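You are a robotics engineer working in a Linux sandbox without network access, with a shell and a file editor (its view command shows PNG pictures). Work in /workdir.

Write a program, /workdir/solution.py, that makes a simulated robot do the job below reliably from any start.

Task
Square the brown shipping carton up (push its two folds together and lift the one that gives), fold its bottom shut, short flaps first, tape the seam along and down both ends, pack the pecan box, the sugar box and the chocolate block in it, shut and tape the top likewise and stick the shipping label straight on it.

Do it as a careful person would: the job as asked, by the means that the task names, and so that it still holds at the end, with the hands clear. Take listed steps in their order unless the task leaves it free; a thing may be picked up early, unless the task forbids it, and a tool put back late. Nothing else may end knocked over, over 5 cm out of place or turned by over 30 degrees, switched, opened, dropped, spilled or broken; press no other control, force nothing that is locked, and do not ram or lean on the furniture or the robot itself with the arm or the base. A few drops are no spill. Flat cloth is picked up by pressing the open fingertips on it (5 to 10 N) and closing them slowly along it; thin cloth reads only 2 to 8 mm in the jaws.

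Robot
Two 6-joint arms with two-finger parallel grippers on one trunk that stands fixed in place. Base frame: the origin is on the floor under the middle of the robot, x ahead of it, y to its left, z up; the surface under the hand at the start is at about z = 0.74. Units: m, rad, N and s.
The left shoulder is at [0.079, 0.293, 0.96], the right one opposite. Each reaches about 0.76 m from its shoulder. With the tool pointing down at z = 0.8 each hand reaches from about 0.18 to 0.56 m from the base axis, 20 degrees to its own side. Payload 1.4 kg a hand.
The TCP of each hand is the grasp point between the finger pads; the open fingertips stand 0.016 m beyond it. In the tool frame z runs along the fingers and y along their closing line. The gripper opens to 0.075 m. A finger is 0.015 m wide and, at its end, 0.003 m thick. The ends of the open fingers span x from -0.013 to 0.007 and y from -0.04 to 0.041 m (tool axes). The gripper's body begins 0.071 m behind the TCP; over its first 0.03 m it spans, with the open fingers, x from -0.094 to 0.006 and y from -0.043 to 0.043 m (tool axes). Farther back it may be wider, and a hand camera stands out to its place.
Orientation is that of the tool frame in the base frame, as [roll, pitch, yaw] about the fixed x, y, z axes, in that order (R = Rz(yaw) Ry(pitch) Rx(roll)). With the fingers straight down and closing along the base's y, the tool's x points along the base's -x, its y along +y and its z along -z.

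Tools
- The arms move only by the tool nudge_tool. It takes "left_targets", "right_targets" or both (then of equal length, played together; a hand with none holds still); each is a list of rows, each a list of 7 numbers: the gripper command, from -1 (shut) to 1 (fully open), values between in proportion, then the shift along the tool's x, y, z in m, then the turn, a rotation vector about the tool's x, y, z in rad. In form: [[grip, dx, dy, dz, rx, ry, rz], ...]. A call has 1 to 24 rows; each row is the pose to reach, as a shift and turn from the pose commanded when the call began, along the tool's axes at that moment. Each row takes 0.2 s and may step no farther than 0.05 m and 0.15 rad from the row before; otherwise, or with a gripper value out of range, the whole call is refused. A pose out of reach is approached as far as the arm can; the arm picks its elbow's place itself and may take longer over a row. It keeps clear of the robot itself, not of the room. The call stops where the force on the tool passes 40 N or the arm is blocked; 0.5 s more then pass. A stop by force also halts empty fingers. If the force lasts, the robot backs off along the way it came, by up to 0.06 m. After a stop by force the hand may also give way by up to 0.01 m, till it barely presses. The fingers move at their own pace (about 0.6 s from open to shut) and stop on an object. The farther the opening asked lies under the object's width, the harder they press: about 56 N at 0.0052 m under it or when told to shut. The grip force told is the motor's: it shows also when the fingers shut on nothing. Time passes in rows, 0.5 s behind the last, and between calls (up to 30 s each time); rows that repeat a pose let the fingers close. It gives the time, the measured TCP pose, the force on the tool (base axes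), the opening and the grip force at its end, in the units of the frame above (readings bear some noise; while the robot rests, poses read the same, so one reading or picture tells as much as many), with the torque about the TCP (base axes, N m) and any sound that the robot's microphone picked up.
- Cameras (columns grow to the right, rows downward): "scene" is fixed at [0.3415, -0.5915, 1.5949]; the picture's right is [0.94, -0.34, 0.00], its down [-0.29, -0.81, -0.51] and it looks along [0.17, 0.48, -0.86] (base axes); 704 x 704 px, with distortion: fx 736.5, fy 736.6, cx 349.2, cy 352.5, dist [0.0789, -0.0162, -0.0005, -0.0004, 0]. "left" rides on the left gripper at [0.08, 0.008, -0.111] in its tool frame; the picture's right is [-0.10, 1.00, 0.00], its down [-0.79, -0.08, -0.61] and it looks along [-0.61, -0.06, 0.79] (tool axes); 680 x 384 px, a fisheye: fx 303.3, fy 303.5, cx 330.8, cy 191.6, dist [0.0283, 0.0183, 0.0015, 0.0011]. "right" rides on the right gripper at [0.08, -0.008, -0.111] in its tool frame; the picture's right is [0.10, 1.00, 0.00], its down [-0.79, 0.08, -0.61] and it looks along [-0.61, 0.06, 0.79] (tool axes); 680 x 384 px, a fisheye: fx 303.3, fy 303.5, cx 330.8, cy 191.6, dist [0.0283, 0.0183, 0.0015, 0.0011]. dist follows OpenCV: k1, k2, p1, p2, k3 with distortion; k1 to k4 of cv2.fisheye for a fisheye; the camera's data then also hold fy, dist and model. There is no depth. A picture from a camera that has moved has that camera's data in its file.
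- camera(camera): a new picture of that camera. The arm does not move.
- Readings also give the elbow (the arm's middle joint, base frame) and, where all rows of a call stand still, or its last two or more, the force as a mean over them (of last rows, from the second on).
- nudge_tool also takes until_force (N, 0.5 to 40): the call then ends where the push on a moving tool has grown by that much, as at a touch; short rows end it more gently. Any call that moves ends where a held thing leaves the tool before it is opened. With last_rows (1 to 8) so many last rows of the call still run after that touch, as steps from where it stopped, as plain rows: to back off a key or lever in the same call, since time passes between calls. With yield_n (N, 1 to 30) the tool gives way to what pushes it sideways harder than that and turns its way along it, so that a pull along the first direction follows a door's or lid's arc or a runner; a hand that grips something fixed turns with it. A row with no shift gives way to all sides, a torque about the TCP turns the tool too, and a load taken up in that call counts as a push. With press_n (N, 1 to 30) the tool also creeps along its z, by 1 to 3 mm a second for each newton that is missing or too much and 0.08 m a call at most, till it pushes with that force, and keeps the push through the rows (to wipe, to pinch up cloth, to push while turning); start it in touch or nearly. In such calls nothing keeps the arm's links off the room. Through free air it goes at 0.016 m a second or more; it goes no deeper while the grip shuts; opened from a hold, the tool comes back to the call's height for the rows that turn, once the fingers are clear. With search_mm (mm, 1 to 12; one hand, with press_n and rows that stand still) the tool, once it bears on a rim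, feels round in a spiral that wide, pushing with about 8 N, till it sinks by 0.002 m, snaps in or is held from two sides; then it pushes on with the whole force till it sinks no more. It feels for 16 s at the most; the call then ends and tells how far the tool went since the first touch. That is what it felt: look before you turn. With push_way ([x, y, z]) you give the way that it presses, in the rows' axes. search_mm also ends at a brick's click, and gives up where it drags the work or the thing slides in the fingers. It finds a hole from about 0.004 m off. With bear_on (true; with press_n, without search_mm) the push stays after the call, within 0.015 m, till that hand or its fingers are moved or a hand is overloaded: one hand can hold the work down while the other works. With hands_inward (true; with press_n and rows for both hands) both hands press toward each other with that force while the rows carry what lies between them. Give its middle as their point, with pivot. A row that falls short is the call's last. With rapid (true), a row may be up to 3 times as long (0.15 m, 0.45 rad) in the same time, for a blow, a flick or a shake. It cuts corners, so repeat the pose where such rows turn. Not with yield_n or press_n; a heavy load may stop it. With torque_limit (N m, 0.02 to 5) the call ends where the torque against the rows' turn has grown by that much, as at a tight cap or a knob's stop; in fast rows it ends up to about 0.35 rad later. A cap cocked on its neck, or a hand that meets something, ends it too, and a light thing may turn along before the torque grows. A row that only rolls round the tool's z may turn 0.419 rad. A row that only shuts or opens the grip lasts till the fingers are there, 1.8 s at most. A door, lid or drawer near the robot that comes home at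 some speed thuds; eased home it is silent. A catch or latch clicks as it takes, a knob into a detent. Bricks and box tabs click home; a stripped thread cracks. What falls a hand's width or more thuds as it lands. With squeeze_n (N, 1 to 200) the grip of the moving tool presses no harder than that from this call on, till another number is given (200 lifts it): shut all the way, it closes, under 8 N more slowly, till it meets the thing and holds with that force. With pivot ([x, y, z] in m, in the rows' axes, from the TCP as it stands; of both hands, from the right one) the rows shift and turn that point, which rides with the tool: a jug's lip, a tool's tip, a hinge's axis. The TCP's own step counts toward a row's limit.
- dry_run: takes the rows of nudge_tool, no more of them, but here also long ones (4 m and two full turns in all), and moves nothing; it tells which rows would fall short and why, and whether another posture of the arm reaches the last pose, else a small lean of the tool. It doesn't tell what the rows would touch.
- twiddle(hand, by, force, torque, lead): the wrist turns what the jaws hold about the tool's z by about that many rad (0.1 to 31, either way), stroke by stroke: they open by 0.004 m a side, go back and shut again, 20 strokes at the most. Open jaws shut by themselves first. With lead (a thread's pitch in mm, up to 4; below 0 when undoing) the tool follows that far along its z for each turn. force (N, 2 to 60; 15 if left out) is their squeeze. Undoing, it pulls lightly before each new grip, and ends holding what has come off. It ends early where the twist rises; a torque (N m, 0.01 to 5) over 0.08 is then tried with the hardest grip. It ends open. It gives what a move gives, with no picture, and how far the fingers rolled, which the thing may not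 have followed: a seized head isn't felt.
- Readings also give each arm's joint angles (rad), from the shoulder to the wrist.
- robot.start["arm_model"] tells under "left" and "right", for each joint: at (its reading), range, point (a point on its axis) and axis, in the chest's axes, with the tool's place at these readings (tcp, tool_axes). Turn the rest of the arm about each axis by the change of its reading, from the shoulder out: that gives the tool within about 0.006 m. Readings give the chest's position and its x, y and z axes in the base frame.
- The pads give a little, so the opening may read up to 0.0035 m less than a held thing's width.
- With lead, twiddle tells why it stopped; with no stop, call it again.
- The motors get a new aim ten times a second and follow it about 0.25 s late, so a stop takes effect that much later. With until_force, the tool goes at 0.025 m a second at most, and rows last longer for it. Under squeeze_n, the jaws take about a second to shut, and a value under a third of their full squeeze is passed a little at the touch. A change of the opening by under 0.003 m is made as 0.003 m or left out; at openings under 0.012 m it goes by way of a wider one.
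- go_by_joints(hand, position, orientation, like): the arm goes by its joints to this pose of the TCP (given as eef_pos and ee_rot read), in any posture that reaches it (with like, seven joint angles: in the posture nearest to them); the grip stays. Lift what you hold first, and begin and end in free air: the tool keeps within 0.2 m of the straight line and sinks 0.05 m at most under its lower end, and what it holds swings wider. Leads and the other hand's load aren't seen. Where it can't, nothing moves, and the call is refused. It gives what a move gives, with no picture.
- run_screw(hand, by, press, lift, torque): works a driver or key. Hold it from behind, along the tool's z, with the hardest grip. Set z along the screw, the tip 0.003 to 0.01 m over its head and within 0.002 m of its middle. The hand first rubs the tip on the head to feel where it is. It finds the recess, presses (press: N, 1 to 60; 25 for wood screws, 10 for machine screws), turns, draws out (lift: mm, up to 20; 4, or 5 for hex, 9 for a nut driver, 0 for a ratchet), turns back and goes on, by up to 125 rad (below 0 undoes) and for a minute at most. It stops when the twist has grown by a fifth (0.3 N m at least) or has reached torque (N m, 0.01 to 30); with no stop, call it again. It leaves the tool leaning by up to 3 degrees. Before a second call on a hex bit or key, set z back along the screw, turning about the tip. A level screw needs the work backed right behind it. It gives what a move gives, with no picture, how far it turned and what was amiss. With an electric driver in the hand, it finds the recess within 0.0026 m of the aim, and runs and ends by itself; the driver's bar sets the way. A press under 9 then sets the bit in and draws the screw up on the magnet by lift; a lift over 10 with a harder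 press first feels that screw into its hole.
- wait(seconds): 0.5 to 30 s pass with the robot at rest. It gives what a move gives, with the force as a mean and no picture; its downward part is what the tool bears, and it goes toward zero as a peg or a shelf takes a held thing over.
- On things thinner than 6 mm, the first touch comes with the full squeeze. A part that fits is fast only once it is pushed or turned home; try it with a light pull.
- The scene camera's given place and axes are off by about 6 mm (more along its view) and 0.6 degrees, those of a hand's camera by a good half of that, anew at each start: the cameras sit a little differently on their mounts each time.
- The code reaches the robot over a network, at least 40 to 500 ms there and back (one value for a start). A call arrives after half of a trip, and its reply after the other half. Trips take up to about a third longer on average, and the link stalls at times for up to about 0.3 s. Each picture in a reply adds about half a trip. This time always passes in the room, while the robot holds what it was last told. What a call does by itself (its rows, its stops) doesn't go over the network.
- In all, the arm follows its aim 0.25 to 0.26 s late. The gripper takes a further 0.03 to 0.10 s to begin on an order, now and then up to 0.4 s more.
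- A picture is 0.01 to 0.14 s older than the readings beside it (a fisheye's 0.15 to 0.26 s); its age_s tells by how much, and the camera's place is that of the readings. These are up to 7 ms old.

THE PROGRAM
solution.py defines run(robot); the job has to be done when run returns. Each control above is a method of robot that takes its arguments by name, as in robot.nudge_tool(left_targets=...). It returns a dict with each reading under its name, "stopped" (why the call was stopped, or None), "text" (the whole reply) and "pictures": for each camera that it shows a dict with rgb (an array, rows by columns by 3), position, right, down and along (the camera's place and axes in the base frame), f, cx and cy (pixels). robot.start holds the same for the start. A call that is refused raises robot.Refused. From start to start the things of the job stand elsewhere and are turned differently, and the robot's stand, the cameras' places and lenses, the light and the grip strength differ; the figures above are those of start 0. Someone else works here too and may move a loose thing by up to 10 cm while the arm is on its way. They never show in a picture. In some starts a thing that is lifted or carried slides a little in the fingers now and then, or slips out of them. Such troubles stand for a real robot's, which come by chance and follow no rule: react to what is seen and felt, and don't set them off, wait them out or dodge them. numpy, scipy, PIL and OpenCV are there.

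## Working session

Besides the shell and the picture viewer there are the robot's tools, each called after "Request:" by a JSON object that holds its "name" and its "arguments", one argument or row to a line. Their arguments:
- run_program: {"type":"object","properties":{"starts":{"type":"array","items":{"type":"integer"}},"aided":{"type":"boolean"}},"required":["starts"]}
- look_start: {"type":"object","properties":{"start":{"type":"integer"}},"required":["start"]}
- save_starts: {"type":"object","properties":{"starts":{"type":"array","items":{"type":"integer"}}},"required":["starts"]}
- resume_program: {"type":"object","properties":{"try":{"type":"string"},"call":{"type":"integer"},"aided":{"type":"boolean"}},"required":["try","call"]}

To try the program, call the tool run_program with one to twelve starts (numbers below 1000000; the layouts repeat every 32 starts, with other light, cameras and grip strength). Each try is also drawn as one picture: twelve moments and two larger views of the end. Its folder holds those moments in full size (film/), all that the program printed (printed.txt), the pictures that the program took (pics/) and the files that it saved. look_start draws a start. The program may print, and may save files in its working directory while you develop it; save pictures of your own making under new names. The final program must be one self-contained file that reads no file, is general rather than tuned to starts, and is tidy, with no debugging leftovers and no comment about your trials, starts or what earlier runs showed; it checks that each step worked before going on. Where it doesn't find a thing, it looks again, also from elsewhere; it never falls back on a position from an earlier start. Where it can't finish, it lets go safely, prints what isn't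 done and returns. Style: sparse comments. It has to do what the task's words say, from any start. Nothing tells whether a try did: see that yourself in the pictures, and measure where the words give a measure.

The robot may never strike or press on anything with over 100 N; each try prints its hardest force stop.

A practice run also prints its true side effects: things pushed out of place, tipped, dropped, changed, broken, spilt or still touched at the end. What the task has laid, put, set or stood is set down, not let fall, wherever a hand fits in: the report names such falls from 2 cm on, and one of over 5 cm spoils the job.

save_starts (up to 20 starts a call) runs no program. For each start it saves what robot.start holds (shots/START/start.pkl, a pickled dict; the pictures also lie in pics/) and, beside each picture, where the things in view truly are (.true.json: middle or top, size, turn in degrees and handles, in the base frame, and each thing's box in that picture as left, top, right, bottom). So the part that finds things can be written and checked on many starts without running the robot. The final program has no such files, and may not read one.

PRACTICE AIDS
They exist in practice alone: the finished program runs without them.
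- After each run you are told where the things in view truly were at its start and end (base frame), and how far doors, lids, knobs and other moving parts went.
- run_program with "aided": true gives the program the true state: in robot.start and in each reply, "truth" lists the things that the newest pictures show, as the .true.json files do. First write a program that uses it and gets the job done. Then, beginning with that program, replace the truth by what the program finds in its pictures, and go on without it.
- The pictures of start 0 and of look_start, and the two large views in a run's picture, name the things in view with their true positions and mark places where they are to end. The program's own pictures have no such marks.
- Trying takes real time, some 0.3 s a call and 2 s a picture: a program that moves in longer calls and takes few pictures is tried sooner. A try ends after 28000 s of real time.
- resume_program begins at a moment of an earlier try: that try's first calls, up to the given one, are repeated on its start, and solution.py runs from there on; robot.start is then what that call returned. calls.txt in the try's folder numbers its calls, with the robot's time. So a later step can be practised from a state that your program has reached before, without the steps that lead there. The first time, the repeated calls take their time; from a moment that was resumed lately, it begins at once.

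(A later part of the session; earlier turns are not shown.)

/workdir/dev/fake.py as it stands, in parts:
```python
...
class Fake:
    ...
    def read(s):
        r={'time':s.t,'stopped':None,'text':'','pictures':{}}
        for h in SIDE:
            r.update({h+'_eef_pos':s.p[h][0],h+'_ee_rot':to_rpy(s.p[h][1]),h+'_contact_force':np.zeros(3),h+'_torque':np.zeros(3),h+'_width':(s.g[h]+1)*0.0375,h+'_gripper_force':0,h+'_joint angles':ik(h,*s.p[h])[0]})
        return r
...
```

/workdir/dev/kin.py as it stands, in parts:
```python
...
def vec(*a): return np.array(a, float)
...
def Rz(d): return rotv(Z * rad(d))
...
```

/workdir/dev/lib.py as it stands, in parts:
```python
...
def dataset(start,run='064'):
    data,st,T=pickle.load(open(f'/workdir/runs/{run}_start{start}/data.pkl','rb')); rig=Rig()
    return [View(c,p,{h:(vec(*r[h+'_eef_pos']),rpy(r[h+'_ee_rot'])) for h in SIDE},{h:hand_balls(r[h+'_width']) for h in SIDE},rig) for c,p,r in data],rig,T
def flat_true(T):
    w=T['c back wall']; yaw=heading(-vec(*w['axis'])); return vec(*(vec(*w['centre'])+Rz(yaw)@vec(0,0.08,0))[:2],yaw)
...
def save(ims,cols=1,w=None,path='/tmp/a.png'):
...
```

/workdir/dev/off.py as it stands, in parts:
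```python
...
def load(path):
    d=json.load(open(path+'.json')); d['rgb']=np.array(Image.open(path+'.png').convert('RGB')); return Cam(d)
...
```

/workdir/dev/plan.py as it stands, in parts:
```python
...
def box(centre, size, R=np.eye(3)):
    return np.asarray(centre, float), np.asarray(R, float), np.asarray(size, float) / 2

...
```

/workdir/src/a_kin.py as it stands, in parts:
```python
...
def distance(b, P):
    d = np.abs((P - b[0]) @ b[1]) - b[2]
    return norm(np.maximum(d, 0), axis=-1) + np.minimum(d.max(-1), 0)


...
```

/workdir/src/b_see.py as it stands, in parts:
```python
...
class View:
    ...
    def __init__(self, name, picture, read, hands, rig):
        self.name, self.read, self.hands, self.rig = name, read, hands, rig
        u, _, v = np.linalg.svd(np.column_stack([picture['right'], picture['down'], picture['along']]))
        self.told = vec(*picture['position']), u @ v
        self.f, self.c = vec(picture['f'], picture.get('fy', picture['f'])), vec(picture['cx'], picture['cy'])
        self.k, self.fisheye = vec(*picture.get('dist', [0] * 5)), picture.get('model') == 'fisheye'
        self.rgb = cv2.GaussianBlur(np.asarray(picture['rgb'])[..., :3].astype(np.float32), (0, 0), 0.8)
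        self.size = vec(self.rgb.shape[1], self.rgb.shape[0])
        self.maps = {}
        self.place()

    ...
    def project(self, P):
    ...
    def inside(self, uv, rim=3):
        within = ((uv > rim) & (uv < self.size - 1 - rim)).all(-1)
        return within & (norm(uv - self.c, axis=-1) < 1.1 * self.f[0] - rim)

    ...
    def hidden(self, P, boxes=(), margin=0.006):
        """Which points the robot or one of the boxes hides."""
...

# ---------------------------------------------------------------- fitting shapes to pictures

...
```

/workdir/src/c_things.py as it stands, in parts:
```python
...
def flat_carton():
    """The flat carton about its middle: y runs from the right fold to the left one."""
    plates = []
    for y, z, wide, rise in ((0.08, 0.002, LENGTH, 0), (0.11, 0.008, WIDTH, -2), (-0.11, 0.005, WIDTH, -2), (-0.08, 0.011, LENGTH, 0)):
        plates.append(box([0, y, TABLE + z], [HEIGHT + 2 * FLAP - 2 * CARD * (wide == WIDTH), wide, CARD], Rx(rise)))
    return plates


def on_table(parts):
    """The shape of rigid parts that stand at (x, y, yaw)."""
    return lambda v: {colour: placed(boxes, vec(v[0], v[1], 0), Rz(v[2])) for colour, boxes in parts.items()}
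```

```bash
cd /workdir/runs; for k in "CK pre" "CK held" "CK down" "CK cut" "CK lying" "CK up"; do for r in $(grep -l "$k" */printed.txt | tail -1); do echo "== $r"; awk 'f{print} /^ {2000}/{f=1}' $r | cut -c1-170; done; done
```

```text
== 030_start27/printed.txt
start c [ 0.411 -0.039  0.876] a [-0.19  0.98  0.  ] h [-0. -0. -1.] th 82 
#93 5 l[0.367 0.066 0.983] F[-2.  2. -0.] w0.000 r[ 0.412 -0.151  0.982] F[ 0. -1.  0.] w0.000
   c [ 0.412 -0.044  0.876] a [-0.2   0.98  0.  ] h [-0. -0. -1.] th 82 lb4 rb4
#95 10 l[0.367 0.062 0.983] F[-1.  3.  0.] w0.000 r[ 0.411 -0.148  0.981] F[-2. -2. -2.] w0.000
   c [ 0.412 -0.044  0.876] a [-0.21  0.98  0.  ] h [-0. -0. -1.] th 82 lb8 rb8
  wait c [ 0.412 -0.044  0.876] a [-0.21  0.98  0.  ] h [-0. -0. -1.] th 82 lb8 rb8
#99 20 l[0.368 0.055 0.981] F[-2.  4.  2.] w0.000 r[ 0.411 -0.14   0.981] F[ 1. -4.  3.] w0.000
   c [ 0.412 -0.044  0.876] a [-0.21  0.98  0.  ] h [-0. -0. -1.] th 82 lb16 rb14
#101 35 l[0.371 0.045 0.973] F[-3.  5.  1.] w0.000 r[ 0.408 -0.131  0.972] F[ 2. -7.  2.] w0.000
   c [ 0.412 -0.043  0.876] a [-0.21  0.98  0.  ] h [-0. -0. -1.] th 82 bb-2 fb-2 lb27 rb26
#103 65 l[0.377 0.027 0.953] F[-1.  4.  4.] w0.000 r[ 0.406 -0.109  0.958] F[ 1. -2.  7.] w0.000
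   c [ 0.414 -0.039  0.876] a [-0.2   0.98  0.  ] h [-0. -0. -1.] th 86 bb-2 fb-3 lb59 rb56
#105 95 l[0.38  0.02  0.923] F[-0.  2.  4.] w0.000 r[ 0.403 -0.1    0.931] F[-0. -1.  5.] w0.000
   c [ 0.413 -0.037  0.876] a [-0.19  0.98  0.  ] h [-0. -0. -1.] th 88 bb-2 fb-2 lb93 rb93
pre c [ 0.413 -0.038  0.876] a [-0.2   0.98  0.  ] h [-0. -0. -1.] th 88 bb-2 fb-2 lb47 rb47
CK pre call 108
#111 135 l[0.417 0.039 0.902] F[ 1. -1.  3.] w0.000 r[ 0.444 -0.114  0.899] F[2. 3. 4.] w0.000
135 c [ 0.414 -0.038  0.876] a [-0.2   0.98  0.  ] h [-0. -0. -1.] th 88 bb-2 fb-2 lb122 rb150
tucked c [ 0.413 -0.039  0.876] a [-0.2   0.98  0.  ] h [-0. -0. -1.] th 88 fb-2 lb74 rb100
CK tucked call 115
== 036_start27/printed.txt
gap 0.147
#168 8.5 l[0.465 0.064 0.967] F[4. 9. 1.] w0.000 r[ 0.406 -0.063  0.992] F[-4. -6.  2.] w0.000
   c [ 0.436 -0.008  0.876] a [-0.92  0.4   0.  ] h [-0. -0. -1.] th 88 bb11 fb19 lb95 rb95
gap 0.14
#170 10 l[0.463 0.058 0.968] F[3. 8. 1.] w0.000 r[ 0.401 -0.052  0.992] F[-3. -6.  0.] w0.000
   c [ 0.431 -0.015  0.876] a [-0.9   0.44  0.  ] h [-0. -0. -1.] th 88 bb11 fb33 lb95 rb94
gap 0.125
#172 50 l[0.466 0.063 0.969] F[ 2.  2. -0.] w0.000 r[ 0.412 -0.032  0.968] F[-3. -3.  4.] w0.000
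   c [ 0.432 -0.013  0.876] a [-0.9   0.44  0.  ] h [-0. -0. -1.] th 88 bb6 bt2 fb64 lb94 rb91
#174 70 l[0.467 0.066 0.968] F[-0.  2.  0.] w0.000 r[ 0.415 -0.026  0.946] F[-4. -3.  4.] w0.000
   c [ 0.433 -0.012  0.876] a [-0.9   0.44  0.  ] h [-0. -0. -1.] th 88 bb3 bt2 fb88 lb94 rb91
#176 90 l[0.473 0.077 0.966] F[-2.  1. -0.] w0.000 r[ 0.419 -0.016  0.94 ] F[-4. -3. 16.] w0.000
   c [ 0.438 -0.002  0.876] a [-0.9   0.44  0.  ] h [-0. -0. -1.] th 88 bb2 bt10 fb90 ft-8 lb94 rb91
half c [ 0.438 -0.002  0.876] a [-0.9   0.44  0.  ] h [-0. -0. -1.] th 88 bb2 bt10 fb90 ft-8 lb94 rb91
#180 3 l[0.475 0.069 0.991] F[5. 5. 0.] w0.000 r[ 0.422 -0.011  0.939] F[-6. -5. 18.] w0.000
   c [0.441 0.002 0.875] a [-0.9   0.44 -0.  ] h [-0.   -0.01 -1.  ] th 88 bb11 bt13 fb90 ft-9 lb94 rb91
went 0.009
#182 7 l[0.466 0.045 1.001] F[3. 5. 2.] w0.000 r[ 0.422 -0.01   0.94 ] F[-6. -8. 18.] w0.000
   c [0.441 0.002 0.875] a [-0.9   0.44 -0.  ] h [-0.   -0.01 -1.  ] th 88 bb28 bt14 fb90 ft-9 lb94 rb91
went 0.036
#184 50 l[0.452 0.019 0.971] F[3. 1. 4.] w0.000 r[ 0.423 -0.01   0.94 ] F[-4. -3. 17.] w0.000
   c [0.441 0.003 0.875] a [-0.9   0.44 -0.  ] h [-0.   -0.01 -1.  ] th 88 bb60 bt14 fb90 ft-10 lb94 rb91
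#186 70 l[0.449 0.014 0.947] F[2. 1. 4.] w0.000 r[ 0.423 -0.008  0.94 ] F[-2. -4. 16.] w0.000
   c [0.442 0.005 0.875] a [-0.9   0.44 -0.  ] h [-0.   -0.01 -1.  ] th 88 bb78 bt15 fb90 ft-10 lb94 rb91
#188 90 l[0.451 0.016 0.93 ] F[-1.  1.  7.] w0.000 r[ 0.427 -0.009  0.942] F[-3. -0.  9.] w0.000
   c [0.443 0.005 0.875] a [-0.9   0.44  0.  ] h [-0.01 -0.01 -1.  ] th 89 bb90 bt16 fb90 ft-6 lb94 rb92
shut c [0.443 0.005 0.875] a [-0.9   0.44  0.  ] h [-0.01 -0.01 -1.  ] th 89 bb90 bt16 fb90 ft-6 lb94 rb92
#192 aside l[0.445 0.034 0.929] F[ 4. -3.  3.] w0.000 r[ 0.487 -0.042  0.943] F[-4.  1.  8.] w0.000
aside c [0.457 0.002 0.876] a [-0.92  0.4  -0.  ] h [-0.   -0.01 -1.  ] th 92 bb90 bt12 fb90 ft-2 lb94 rb93
#194 span l[0.43  0.017 0.928] F[ 0.  2. 12.] w0.075 r[ 0.489 -0.043  0.943] F[-3. -0.  9.] w0.000
held c [ 0.454 -0.004  0.876] a [-0.92  0.4   0.  ] h [-0. -0. -1.] th 92 bb90 bt8 fb90 ft2 lb94 rb93
CK held call 196
#200 gun l[0.428 0.012 0.928] F[0. 0. 9.] w0.075 r[ 0.433 -0.344  0.756] F[-1.  0.  2.] w0.022
#201 swung l[0.428 0.012 0.928] F[-1.  1. 11.] w0.075 r[ 0.528 -0.4    0.765] F[-4.  0. -5.] w0.022
gun [0.523, -0.34, 0.769] 75.0 0
flipped 0.576
#209 gun l[0.428 0.012 0.928] F[-1.  1. 10.] w0.075 r[ 0.528 -0.391  0.756] F[-0. -0.  1.] w0.022
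#211 lifted l[0.439 0.005 0.944] F[ 1. -0.  3.] w0.075 r[ 0.536 -0.384  0.868] F[ 2. -0.  0.] w0.000 STOP stopped in row 8 (right hand): the held thing left the tool; the
gun [0.549, -0.363, 0.769] 74.0 0
CK gun call 212
== 042_start27/printed.txt
start c [ 0.454 -0.004  0.876] a [-0.92  0.4   0.  ] h [-0. -0. -1.] th 92 bb90 fb90 ft2 lb94 rb91
-0.145 0.000 85 (0, 0) e [ 0 -4 -3] F [-0.1  0.2  0.8]  
-0.140 -0.050 85 (0, 0) e [-1 -3 -3] F [0.  0.2 1. ]  
-0.140 -0.050 85 (0, 0) e [ 0 -3 -1] F [0.  0.2 0.7]  
-0.126 -0.050 85 (2, 0) e [-2  1  1] F [ 1.1  2.  -0.4]  
-0.126 -0.050 85 (6, 0) e [0 5 1] F [ 0.7  5.7 -0.7] rip 
    true v-0.005 u-0.125 z-0.046 b87 s-1
-0.126 -0.030 85 (6, 0.7) e [ 4  6 -1] F [-0.8  5.7  0.1] rip 
-0.126 -0.012 85 (6, 0.7) e [3 6 1] F [-1.   5.7  0.5] rip 
-0.126 -0.005 85 (1, 0.7) e [3 2 5] F [-0.8  1.   0.3]  
-0.126 0.021 85 (0.3, 0.7) e [0 2 7] F [-0.   0.2 -0.2]  
-0.103 0.018 85 (0.7, 0.5) e [-2  7 -1] F [-0.4  0.2  0.1]  
-0.103 0.013 85 (0.5, -2) e [ 0  5 -3] F [-0.8  0.1 -1.6] rip 
-0.103 0.013 85 (0.5, -6) e [-1  5 -6] F [-1.   0.1 -5.2]  
-0.090 0.013 85 (0.7, -6) e [-3 -2 -5] F [-0.2  0.5 -5.8] rip 
CK top call 235
#237 aside l[0.453 0.062 0.931] F[-0.  2. 17.] w0.000 r[ 0.556 -0.041  1.145] F[ 1. -0.  2.] w0.022
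aside c [ 0.453 -0.006  0.876] a [-0.92  0.4   0.  ] h [-0. -0. -1.] th 92 bb90 fb90 ft3 lb94 rb91
CK aside call 238
-0.070 0.013 75 (0.7, -6) e [-1 -1 -3] F [-0.1  0.3 -6.2] rip 
-0.036 0.013 69 (0.7, -6) e [ 1 -2 -1] F [-0.3  0.5 -6. ] rip 
-0.002 0.013 62 (0.7, -6) e [ 2 -2  0] F [-0.1  0.5 -6. ] rip 
0.032 0.013 55 (0.7, -6) e [0 0 0] F [ 0.9 -0.1 -6.9] rip 
0.066 0.013 49 (0.7, -6) e [ 0 -1  0] F [ 0.   0.5 -5.8] rip 
0.100 0.013 42 (0.7, -6) e [-2  0 -2] F [ 0.   0.5 -5.5] rip 
    true v0.005 u0.086 z0.014 b40 s-2
end c [ 0.453 -0.006  0.876] a [-0.92  0.4   0.  ] h [-0. -0. -1.] th 92 bb90 fb90 ft3 lb94 rb91
CK end call 246
0.110 0.013 40 (0.7, -1) e [3 4 1] F [ 0.1 -0.2 -1.1]  
0.133 0.013 40 (0.7, -0.3) e [ 0  0 -3] F [-2.5  2.1  1.4]  
0.131 -0.012 40 (0.5, -0.7) e [-1  6 -7] F [-0.5 -0.   0.1]  
0.126 -0.012 40 (-2, -0.5) e [ 0  6 -6] F [ 0.3 -3.4 -0.4] rip 
0.126 -0.012 40 (-6, -0.5) e [-7 -6 -3] F [-1.2 -4.6  1.2] rip 
0.126 -0.030 40 (-6, -0.7) e [-1 -6  4] F [-1.4 -4.7  0.6] rip 
0.126 -0.050 40 (-6, -0.7) e [ 1 -6  4] F [-1.3 -4.6  0.4] rip 
    true v0.014 u0.114 z-0.048 b38 s-4
down c [ 0.466 -0.008  0.876] a [-0.94  0.35  0.  ] h [-0. -0. -1.] th 92 bb90 bt8 fb90 lb94 rb91
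CK down call 256
== 043_start27/printed.txt
0.121 -0.050 45 (-4, -0.5) e [ 0 -3 -4] F [-1.6 -3.   1. ]  
0.121 -0.050 50 (-4, -0.5) e [ 0 -4 -2] F [-3.  -2.   2.1] snap 
    true v0.006 u0.115 z-0.057 b49 s-2
CK tilted call 261
0.145 -0.050 50 (0, 0) e [-1 -7  3] F [-1.1  0.7  0.9]  
0.175 -0.040 50 (0, 0) e [ 2 -3  4] F [-0.7  0.3 -0. ]  
0.175 0.050 50 (0, 0) e [ 3 -1  1] F [-0.9  0.4  0.3]  
free c [0.459 0.006 0.876] a [-0.95  0.3   0.  ] h [-0. -0. -1.] th 92 bb90 bt6 fb90 lb94 rb91
CK cut call 271
== 057_start27/printed.txt
look c [0.458 0.006 0.876] a [-0.95  0.3   0.  ] h [-0. -0. -1.] th 92 bb90 bt6 fb90 lb94
15 17 [ 0.464 -0.002  0.905] [0.19 0.98 0.01] None
30 33 [ 0.463 -0.002  0.918] [ 0.2   0.98 -0.02] None
45 65 [0.447 0.002 0.915] [ 0.16  0.99 -0.02] None
60 80 [0.445 0.001 0.911] [ 0.14  0.99 -0.03] None
75 90 [ 0.448 -0.001  0.894] [ 0.1   0.99 -0.03] None
90 98 [ 0.452 -0.005  0.866] [ 0.05  1.   -0.05] None
lying c [ 0.444 -0.003  0.854] a [0.01 0.04 1.  ] h [-0.99  0.15 -0.  ] th 92 bb90 bt5 fb90 lb92
CK lying call 301
== 058_start27/printed.txt
look c [ 0.444 -0.003  0.854] a [0.01 0.04 1.  ] h [-0.99  0.15 -0.  ] th 92 bb90 bt5 fb90 lb92
#308 grip l[0.341 0.327 1.014] F[ 0. -0. -0.] w0.000 r[0.354 0.017 0.975] F[-0. -0.  2.] w0.003
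grip c [ 0.444 -0.004  0.855] a [0.01 0.06 1.  ] h [-0.99  0.15 -0.  ] th 92 bb90 bt5 fb90 lb92 lt2
mid c [ 0.434 -0.043  0.871] a [ 0.57 -0.19  0.8 ] h [-0.69  0.42  0.59] th 92 bb90 bt5 fb90 lb91
hang c [ 0.41  -0.046  0.82 ] a [ 0.24 -0.95  0.2 ] h [-0.01  0.2   0.98] th 92 bb90 bt5 fb90 lb90 lt2 rb90
#314 down l[0.341 0.327 1.014] F[ 1. -1.  1.] w0.000 r[ 0.436 -0.152  0.888] F[ 0. -1. -1.] w0.002
down c [ 0.397 -0.048  0.806] a [ 0.22 -0.98  0.  ] h [0.08 0.02 1.  ] th 92 bb90 bt5 fb90 lb90 lt-6 rb90
up c [ 0.395 -0.051  0.797] a [ 0.23 -0.97 -0.  ] h [-0. -0.  1.] th 92 bb90 bt5 fb90 lb90
c {'name': 'brown shipping carton', 'centre': [0.314, -0.066, 0.797], 'size': [0.22, 0.111, 0.004], 'yaw': 103.0, 'tilt': 90, 'foot_top_z': [0.742, 0.853]}
pecan box {'name': 'pecan box', 'centre': [0.436, 0.316, 0.762], 'size': [0.115, 0.055, 0.045], 'yaw': 87.0, 'tilt': 0, 'foot_top_z': [0.74, 0.785]}
sugar box {'name': 'sugar box', 'centre': [0.275, -0.273, 0.762], 'size': [0.1, 0.052, 0.044], 'yaw': 75.0, 'tilt': 0, 'foot_top_z': [0.74, 0.784]}
chocolate block {'name': 'chocolate block', 'centre': [0.29, 0.36, 0.753], 'size': [0.085, 0.05, 0.026], 'yaw': -92.0, 'tilt': 0, 'foot_top_z': [0.74, 0.766]}
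shipping label {'name': 'shipping label', 'centre': [0.518, 0.31, 0.815], 'size': [0.076, 0.114, 0.0], 'yaw': -90.0, 'tilt': 0, 'foot_top_z': [0.814, 0.816]}
red tape gun {'name': 'red tape gun', 'centre': [0.525, -0.337, 0.769], 'size': [0.307, 0.125, 0.058], 'yaw': 75.0, 'tilt': 0, 'foot_top_z': [0.74, 0.798], 'handles': [[0
label feeder {'name': 'label feeder', 'centre': [0.544, 0.31, 0.777], 'size': [0.12, 0.118, 0.075], 'yaw': -90.0, 'tilt': 0, 'foot_top_z': [0.74, 0.815]}
CK up call 321
```

```bash
cd /workdir; ls runs/042_start27/pics | grep png | tr '\n' ' '; echo; ls runs/061_start27/pics | grep png | tr '\n' ' '; echo;  ls runs/030_start27/pics | grep png | tr '\n' ' '; echo; ls runs/021_start27/pics | grep png | tr '\n' ' '; cat runs/061_start27/pics/000_left.json
```

```text
266_right.png 267_scene.png 274_scene.png 285_scene.png 292_scene.png 293_scene.png 301_scene.png 302_left.png 303_scene.png 
382_scene.png 383_scene.png 384_scene.png 388_scene.png 392_scene.png 397_scene.png 401_scene.png 404_scene.png 410_left.png 413_left.png 416_scene.png 418_scene.png 419_scene.png 422_scene.png 427_right.png 430_right.png 433_scene.png 435_scene.png 436_scene.png 439_scene.png 445_left.png 448_left.png 451_scene.png 453_scene.png 454_scene.png 
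111_scene.png 112_scene.png 119_scene.png 121_scene.png 123_scene.png 125_scene.png 127_scene.png 129_scene.png 131_scene.png 133_scene.png 138_scene.png 142_scene.png 
062_scene.png 063_scene.png 070_scene.png 072_scene.png 074_scene.png 076_scene.png 078_scene.png 081_scene.png 087_scene.png 089_scene.png 091_scene.png 093_scene.png 095_scene.png 098_scene.png cat: runs/061_start27/pics/000_left.json: No such file or directory
```

```bash
cd /workdir; python3 - <<'E'
from PIL import Image
fs=['021_start27/pics/062_scene','021_start27/pics/078_scene','030_start27/pics/142_scene','042_start27/pics/267_scene','042_start27/pics/293_scene','061_start27/pics/454_scene']
W=Image.new('RGB',(1500,1000+2*282))
for i,f in enumerate(fs): W.paste(Image.open(f'runs/{f}.png').resize((500,500)),(500*(i%3),500*(i//3)))
for i,f in enumerate(['042_start27/pics/266_right','042_start27/pics/302_left','061_start27/pics/410_left','061_start27/pics/413_left','061_start27/pics/430_right','061_start27/pics/448_left']): W.paste(Image.open(f'runs/{f}.png').resize((500,282)),(500*(i%3),1000+282*(i//3)))
W.save('/tmp/a.png')
E
```

```text
(no output)
```

View /tmp/a.png

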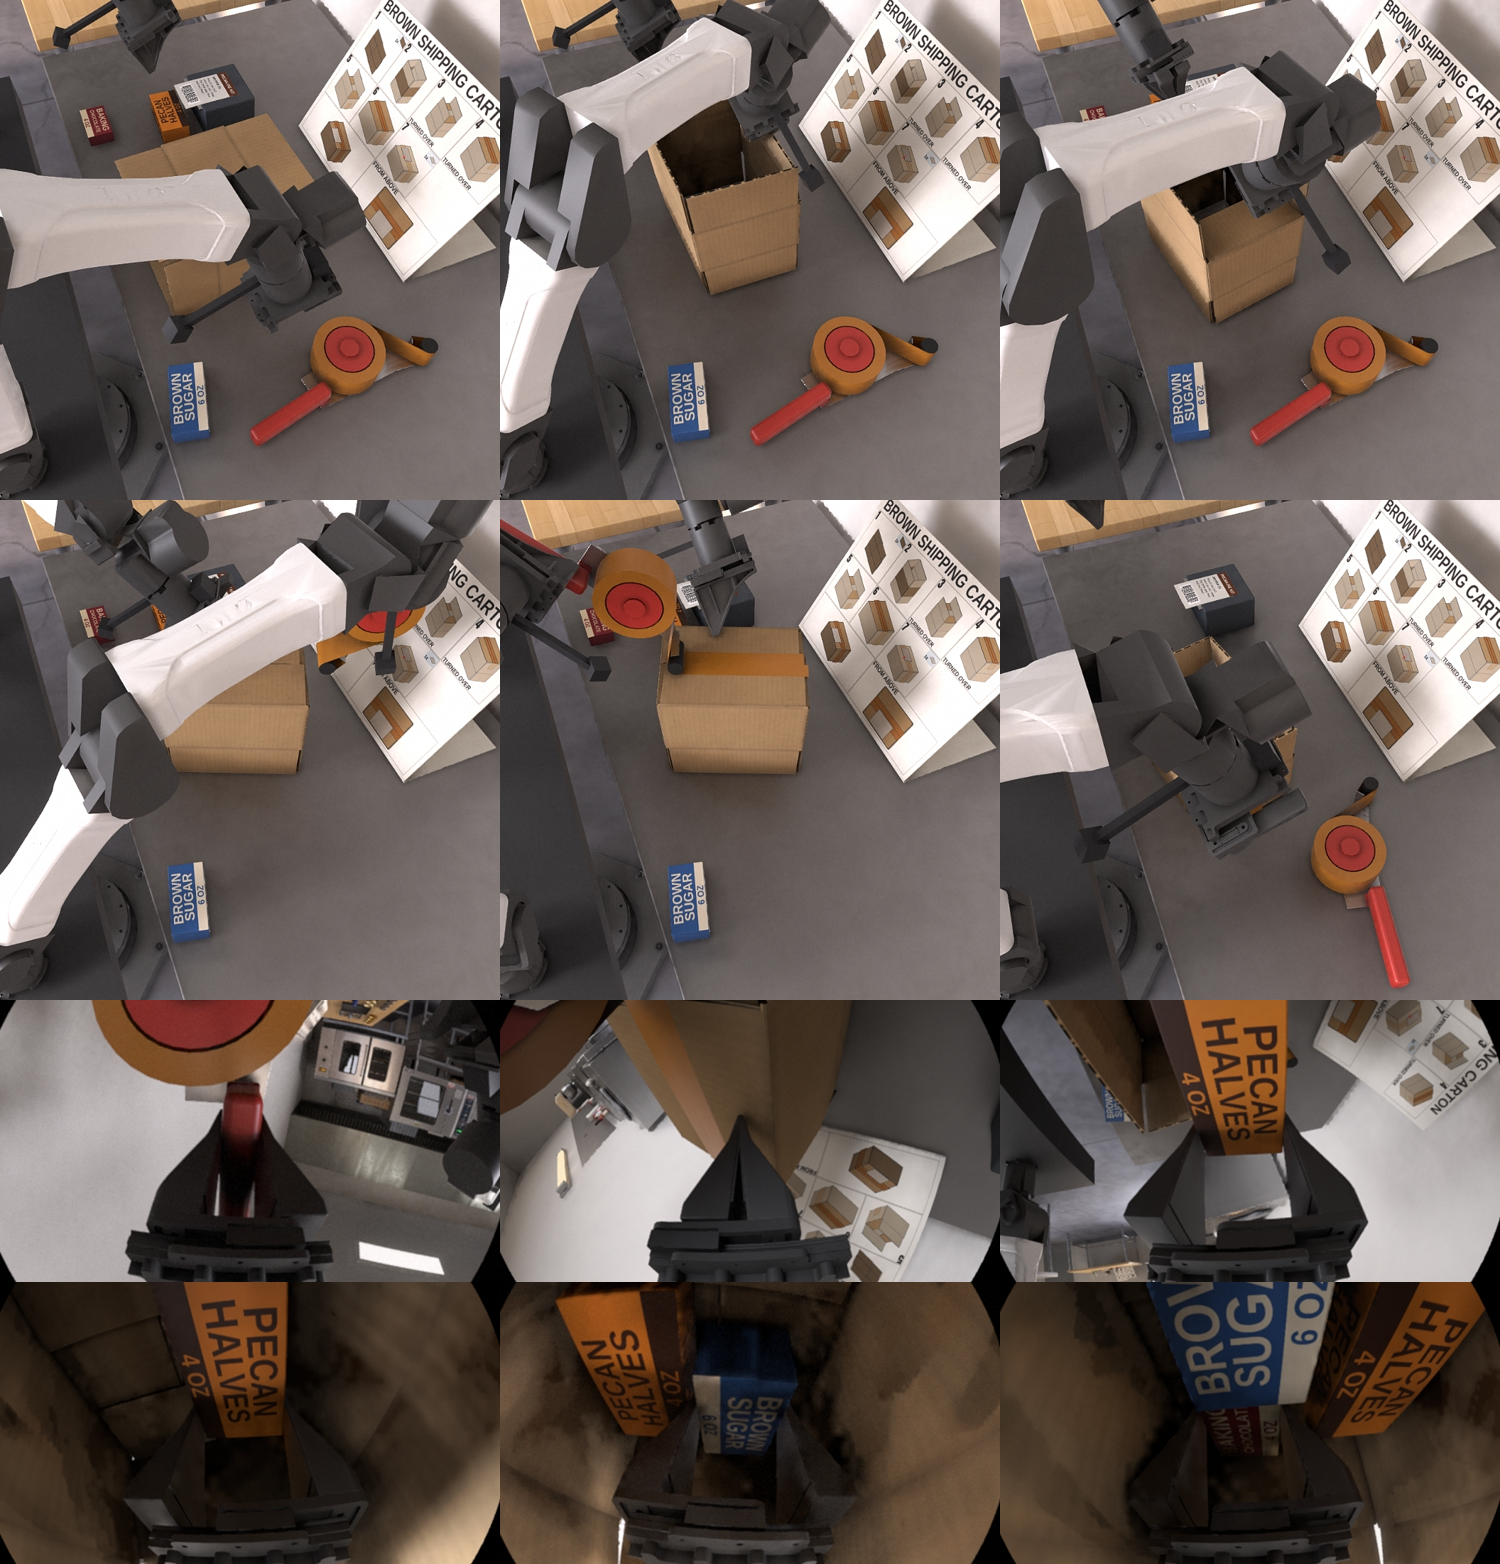

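```bash
cd /workdir; python3 - <<'E'
exec(open('/workdir/dev/lib.py').read())
ims=[]
for s,idx in ((4,(0,1,3,10)),(21,(0,2,6,13))):
    V,rig,T=dataset(s)
    for i in idx:
        im=np.clip(V[i].rgb,0,255).astype(np.uint8)
        ims.append(im if i else cv2.resize(im[:,:],(384,384),interpolation=cv2.INTER_AREA))
save([ims[i] for i in (1,2,3,0,5,6,7,4)],2)
print({n:(t.get('centre'),t.get('size'),t.get('yaw')) for n,t in T.items() if not n.startswith('c ')})
print([ (k,v) for k,v in T.items() if 'leaf' in k or 'gun' in k])
E
```

```text
{'c': ([0.513, -0.004, 0.742], [0.22, 0.111, 0.004], -122.0), 'pecan box': ([0.366, 0.439, 0.762], [0.115, 0.055, 0.045], 6.0), 'sugar box': ([0.326, -0.291, 0.762], [0.1, 0.052, 0.044], -115.0), 'chocolate block': ([0.385, 0.226, 0.753], [0.085, 0.05, 0.026], 90.0), 'shipping label': ([0.617, 0.3, 0.815], [0.076, 0.114, 0.0], -85.0), 'label feeder': ([0.643, 0.302, 0.777], [0.12, 0.118, 0.075], -85.0), 'red tape gun': ([0.56, -0.309, 0.769], [0.307, 0.125, 0.058], 5.0)}
[('red tape gun', {'name': 'red tape gun', 'centre': [0.56, -0.309, 0.769], 'size': [0.307, 0.125, 0.058], 'yaw': 5.0, 'tilt': 0, 'foot_top_z': [0.74, 0.798], 'handles': [[0.468, -0.334, 0.769]]})]
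```

View /tmp/a.png

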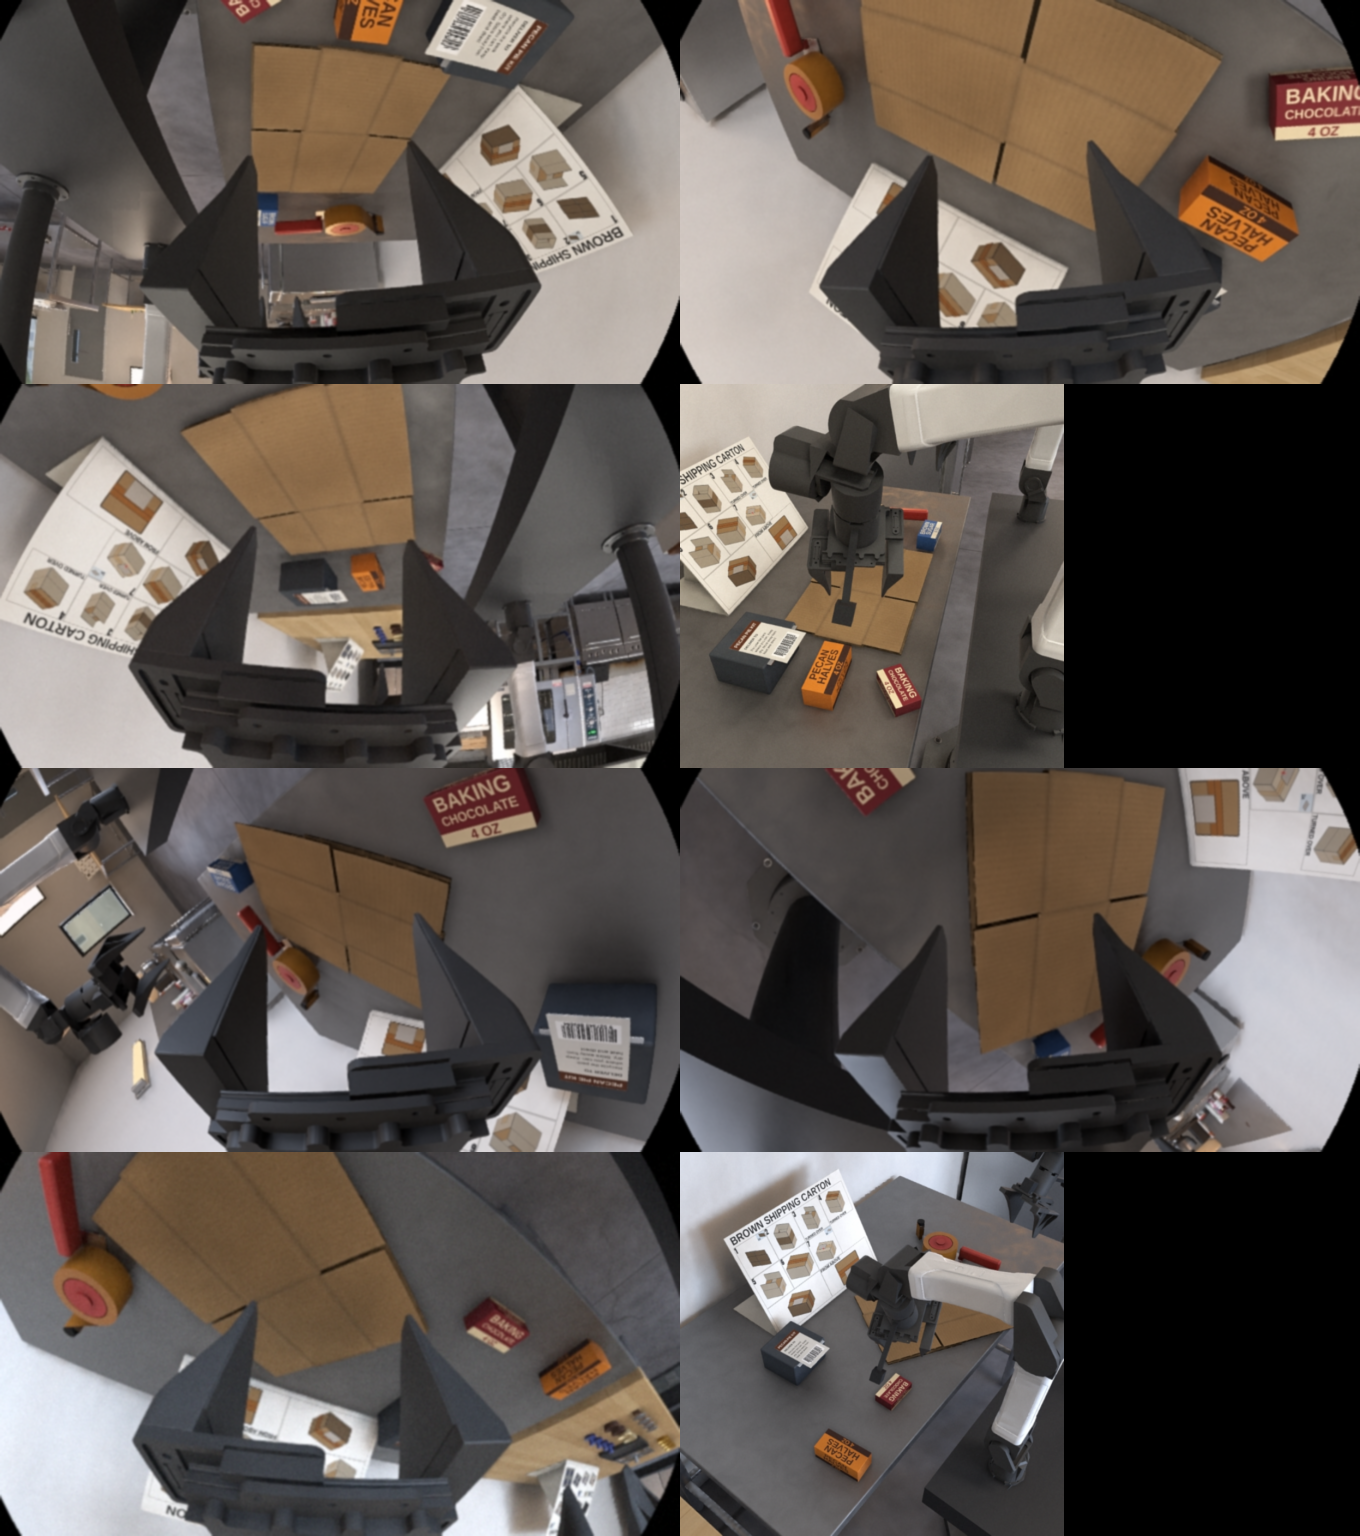

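```bash
cd /workdir; cat > /tmp/t2.py <<'E'
exec(open('/workdir/dev/lib.py').read())
P=[]
for s in range(32):
    st=pickle.load(open(f'shots/{s}/start.pkl','rb')); p=st['pictures']['scene']; P.append([*p['position'],p['f']])
print(np.round(P,2).tolist())
def grey(v):
    px=v.rgb[::4,::4].reshape(-1,3); px=px[(px.sum(1)>120)&(px.max(1)<240)]; ch=px/px.mean(1,keepdims=True)
    g=np.median(ch,0)
    for _ in range(3): g=np.median(ch[norm(ch-g,axis=1)<0.1],0)
    return g.astype(np.float32)
S={}
parts={'card':flat_carton()}
for s in (4,6,13,19,21,30):
    V,rig,T=dataset(s)
    for name in Rig.PART: rig.grey[name]=grey([v for v in V if v.name==name][0])
    tr=flat_true(T)
    val,q,L=fit(V,on_table(parts),tr,vec(0.0005,0.0005,0.1),reach=(40,30,20,12,6,4,3),rig=rig)
    pickle.dump((rig.error,rig.grey),open(f'/tmp/rig{s}.pkl','wb'))
    print(s,'q',round(q,2),[grey(v).round(2).tolist() for v in V[1:7:2]])
    things={n:box(t['centre'],t['size'],Rz(t['yaw'])) for n,t in T.items() if n in ('pecan box','sugar box','chocolate block','shipping label','label feeder')}
    g=T['red tape gun']; G=Rz(g['yaw'])
    things['handle']=box(vec(*g['centre'])+G@vec(-0.0935,-0.017,0),(0.1,0.022,0.03),G)
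    things['hub']=box(vec(*g['centre'])+G@vec(0.037,0.0086,0),(0.045,0.045,0.054),G)
    things['card']=box([*tr[:2],0.746],(0.26,0.36,0.012),Rz(tr[2]))
    for n,b in things.items():
        U=np.random.default_rng(0).uniform(-0.85,0.85,(200,3)); U[:,2]=1
        W=b[0]+(U*b[2])@b[1].T
        for v in V:
            uv=v.project(W); ok=v.inside(uv)&~v.hidden(W,[x for m,x in things.items() if m not in (n,'label feeder','shipping label')])
            u,w=uv[ok].astype(int).T
            S.setdefault(n,[]).append(v.rgb[w,u]/rig.grey[v.name])
    W=np.column_stack([np.random.default_rng(0).uniform(0.33,0.6,900),np.random.default_rng(1).uniform(-0.5,0.5,900),np.full(900,0.74)])
    for v in V:
        uv=v.project(W); ok=v.inside(uv)&~v.hidden(W,[(c,R,h+0.03) for c,R,h in things.values()])&(np.min([distance(b,W) for b in things.values()],0)>0.05)
        u,w=uv[ok].astype(int).T; S.setdefault('table',[]).append(v.rgb[w,u]/rig.grey[v.name])
im=np.full((900,1500,3),255,np.uint8)
cols={'table':(128,128,128),'card':(150,100,50),'pecan box':(255,140,0),'sugar box':(0,0,255),'chocolate block':(130,0,60),'shipping label':(0,200,0),'label feeder':(0,0,0),'handle':(255,0,0),'hub':(255,0,255)}
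for n,col in cols.items():
    rgb=np.vstack(S[n])+3; t=rgb.sum(1); r,g,b=(rgb/t[:,None]).T
    print(n,len(rgb),'warm',np.percentile(r-b,[5,25,50,75,95]).round(2),'red',np.percentile(r-g,[5,25,50,75,95]).round(2),'light',np.percentile(t/3,[5,50,95]).round())
    for x,y in list(zip(r-b,r-g))[::max(1,len(r)//1500)]: cv2.circle(im,(int(600+x*1200),int(650-y*1200)),1,col,-1)
for x in np.arange(-0.5,0.75,0.1): cv2.line(im,(int(600+x*1200),0),(int(600+x*1200),900),(200,200,200)); cv2.putText(im,'%.1f'%x,(int(600+x*1200),890),0,0.5,(0,0,0)); cv2.line(im,(0,int(650-x*1200)),(1500,int(650-x*1200)),(200,200,200)); cv2.putText(im,'%.1f'%x,(0,int(650-x*1200)),0,0.5,(0,0,0))
save([im],1,1100)
E
python3 /tmp/t2.py
```

```text
[[0.34, -0.59, 1.59, 736.5], [0.35, -0.62, 1.52, 642.2], [0.08, -0.03, 1.74, 615.5], [0.2, -0.54, 1.56, 790.6], [0.19, 0.67, 1.32, 689.5], [0.26, -0.66, 1.33, 700.0], [0.38, -0.54, 1.56, 667.4], [0.01, -0.96, 2.2, 931.4], [0.37, -0.49, 1.57, 675.5], [0.14, 0.91, 1.57, 931.4], [-0.14, -1.07, 1.98, 931.4], [0.48, -0.7, 1.44, 697.9], [0.43, 0.76, 1.57, 761.9], [0.24, 0.93, 1.63, 931.4], [0.18, 0.72, 1.56, 658.9], [0.33, 0.86, 1.75, 931.4], [0.36, -0.55, 1.49, 740.6], [0.2, 0.66, 1.88, 931.4], [0.28, 0.79, 1.54, 851.9], [0.18, -0.57, 1.52, 808.7], [0.28, 0.69, 1.49, 724.3], [-0.02, 0.85, 1.78, 931.4], [0.19, -0.66, 1.48, 732.8], [0.02, -0.96, 1.64, 931.4], [0.07, -0.7, 1.83, 931.4], [0.12, -0.67, 1.41, 843.7], [0.14, -0.61, 1.51, 718.7], [0.26, -0.54, 1.55, 747.1], [0.21, 0.7, 1.41, 705.7], [0.16, -0.7, 1.36, 696.2], [0.1, -0.54, 1.49, 759.3], [0.38, -0.68, 1.44, 721.3]]
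4 q 0.86 [[1.0499999523162842, 1.0, 0.949999988079071], [1.0499999523162842, 1.0, 0.9599999785423279], [1.0499999523162842, 1.0, 0.949999988079071]]
6 q 0.86 [[1.0299999713897705, 0.9900000095367432, 0.9800000190734863], [1.0299999713897705, 0.9800000190734863, 0.9900000095367432], [1.0299999713897705, 0.9900000095367432, 0.9900000095367432]]
13 q 0.87 [[1.0199999809265137, 0.9900000095367432, 0.9900000095367432], [1.0299999713897705, 0.9900000095367432, 0.9800000190734863], [1.0399999618530273, 0.9900000095367432, 0.9700000286102295]]
19 q 0.79 [[1.0099999904632568, 0.9800000190734863, 1.0099999904632568], [1.0099999904632568, 0.9800000190734863, 1.0], [1.0099999904632568, 0.9800000190734863, 1.0099999904632568]]Traceback (most recent call last):
  File "/tmp/t2.py", line 21, in <module>
    g=T['red tape gun']; G=Rz(g['yaw'])
      ~^^^^^^^^^^^^^^^^
KeyError: 'red tape gun'
```

View /tmp/a.png

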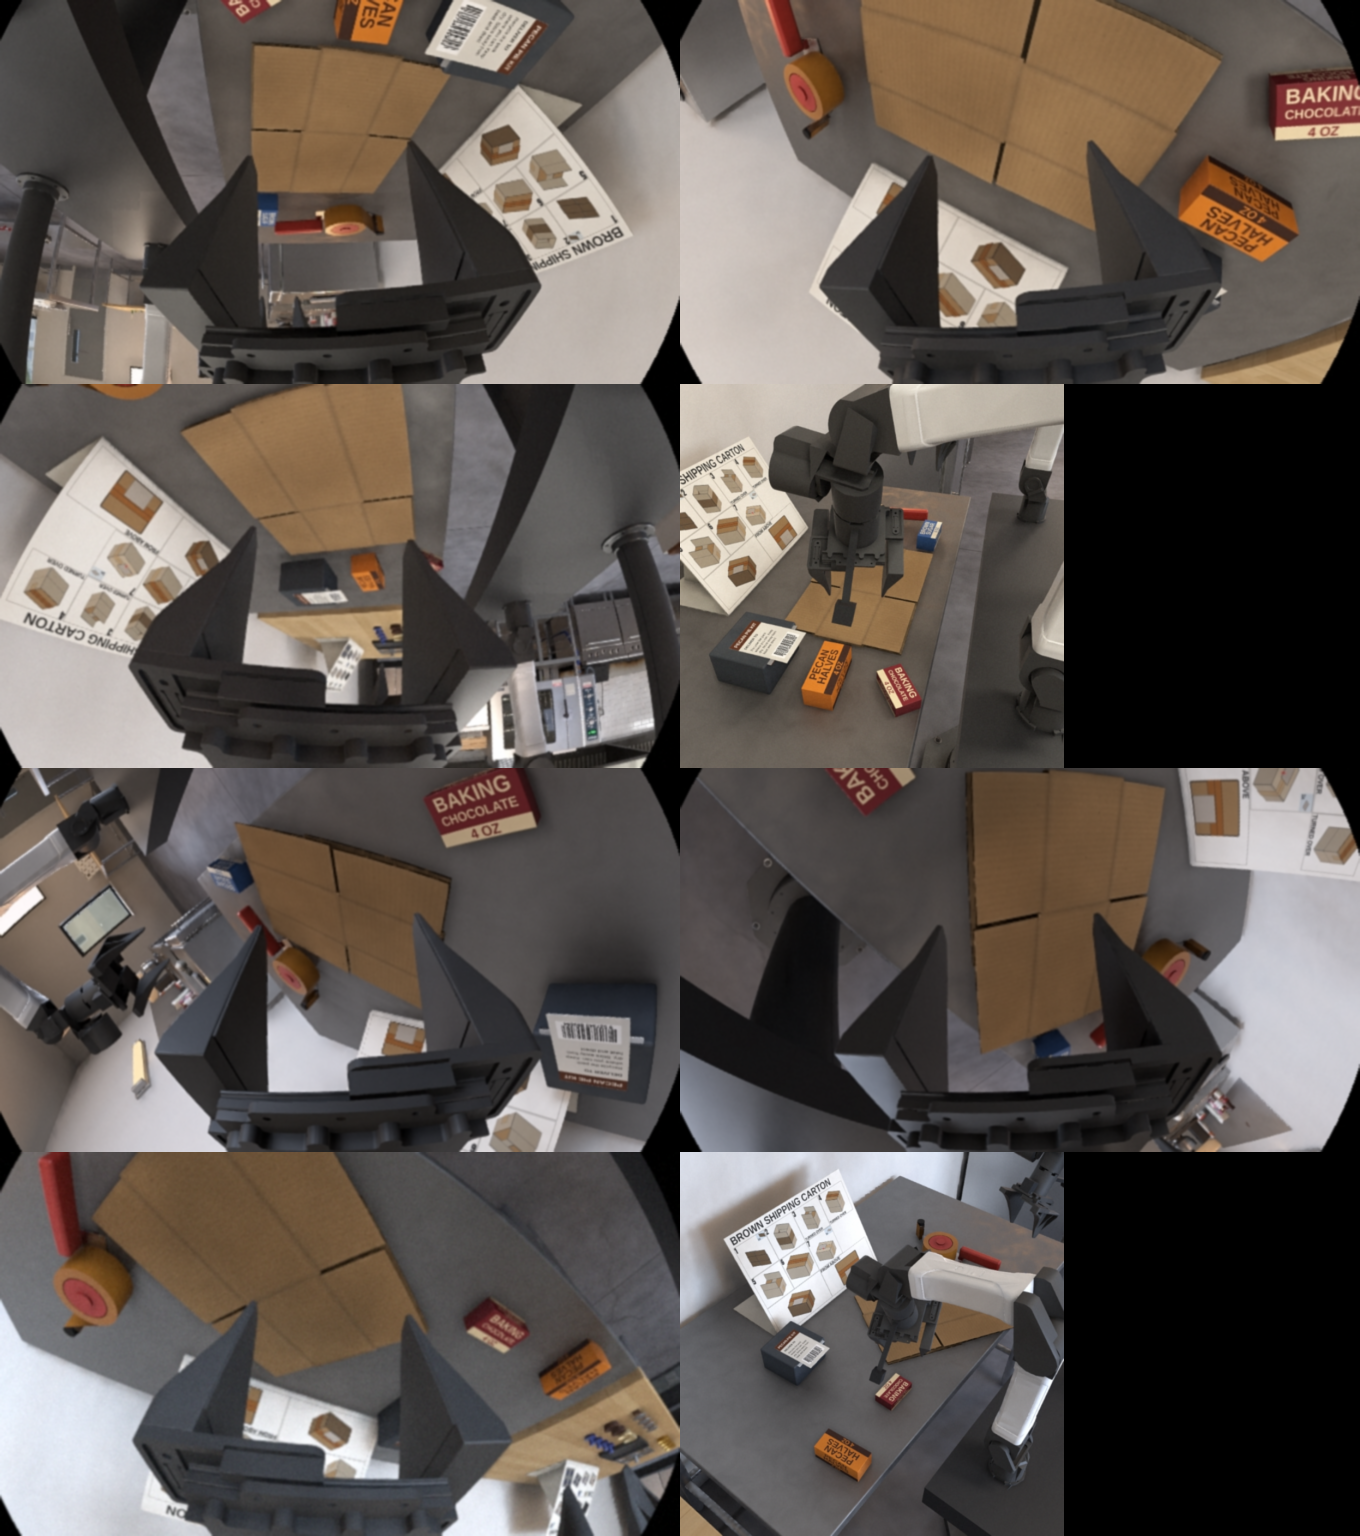

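```bash
cd /workdir; python3 - <<'E'
s=open('/tmp/t2.py').read()
s=s.replace("    g=T['red tape gun']; G=Rz(g['yaw'])","    g=T.get('red tape gun',dict(centre=(3,0,0),yaw=0)); G=Rz(g['yaw'])").replace("print(np.round(P,2).tolist())","").replace(",[grey(v).round(2).tolist() for v in V[1:7:2]]","")
open('/tmp/t2.py','w').write(s)
E
python3 /tmp/t2.py
```

```text
4 q 0.86
6 q 0.86
13 q 0.87
19 q 0.79
21 q 0.86
30 q 0.89
table 2450 warm [-0.    0.    0.01  0.05  0.37] red [-0.    0.    0.01  0.03  0.18] light [ 58.  86. 121.]
card 18368 warm [0.17 0.18 0.19 0.2  0.22] red [0.08 0.08 0.09 0.09 0.1 ] light [ 73.  92. 124.]
pecan box 11372 warm [0.2  0.34 0.37 0.4  0.44] red [0.13 0.19 0.2  0.22 0.24] light [ 51.  97. 138.]
sugar box 9244 warm [-0.25 -0.09 -0.05 -0.01  0.04] red [-0.09 -0.03 -0.01 -0.    0.01] light [ 72. 136. 195.]
chocolate block 10897 warm [0.1  0.15 0.18 0.23 0.32] red [0.04 0.11 0.15 0.21 0.33] light [ 55. 100. 167.]
shipping label 12471 warm [-0.01  0.    0.01  0.02  0.1 ] red [-0.01 -0.    0.    0.01  0.07] light [ 85. 173. 228.]
label feeder 10333 warm [-0.05 -0.02  0.01  0.02  0.11] red [-0.02 -0.01 -0.    0.01  0.08] light [ 55. 113. 216.]
handle 11285 warm [0.   0.15 0.27 0.34 0.4 ] red [-0.    0.12  0.24  0.32  0.37] light [ 59.  96. 215.]
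hub 11953 warm [-0.    0.16  0.24  0.31  0.36] red [-0.    0.14  0.23  0.29  0.35] light [ 56. 100. 208.]
```

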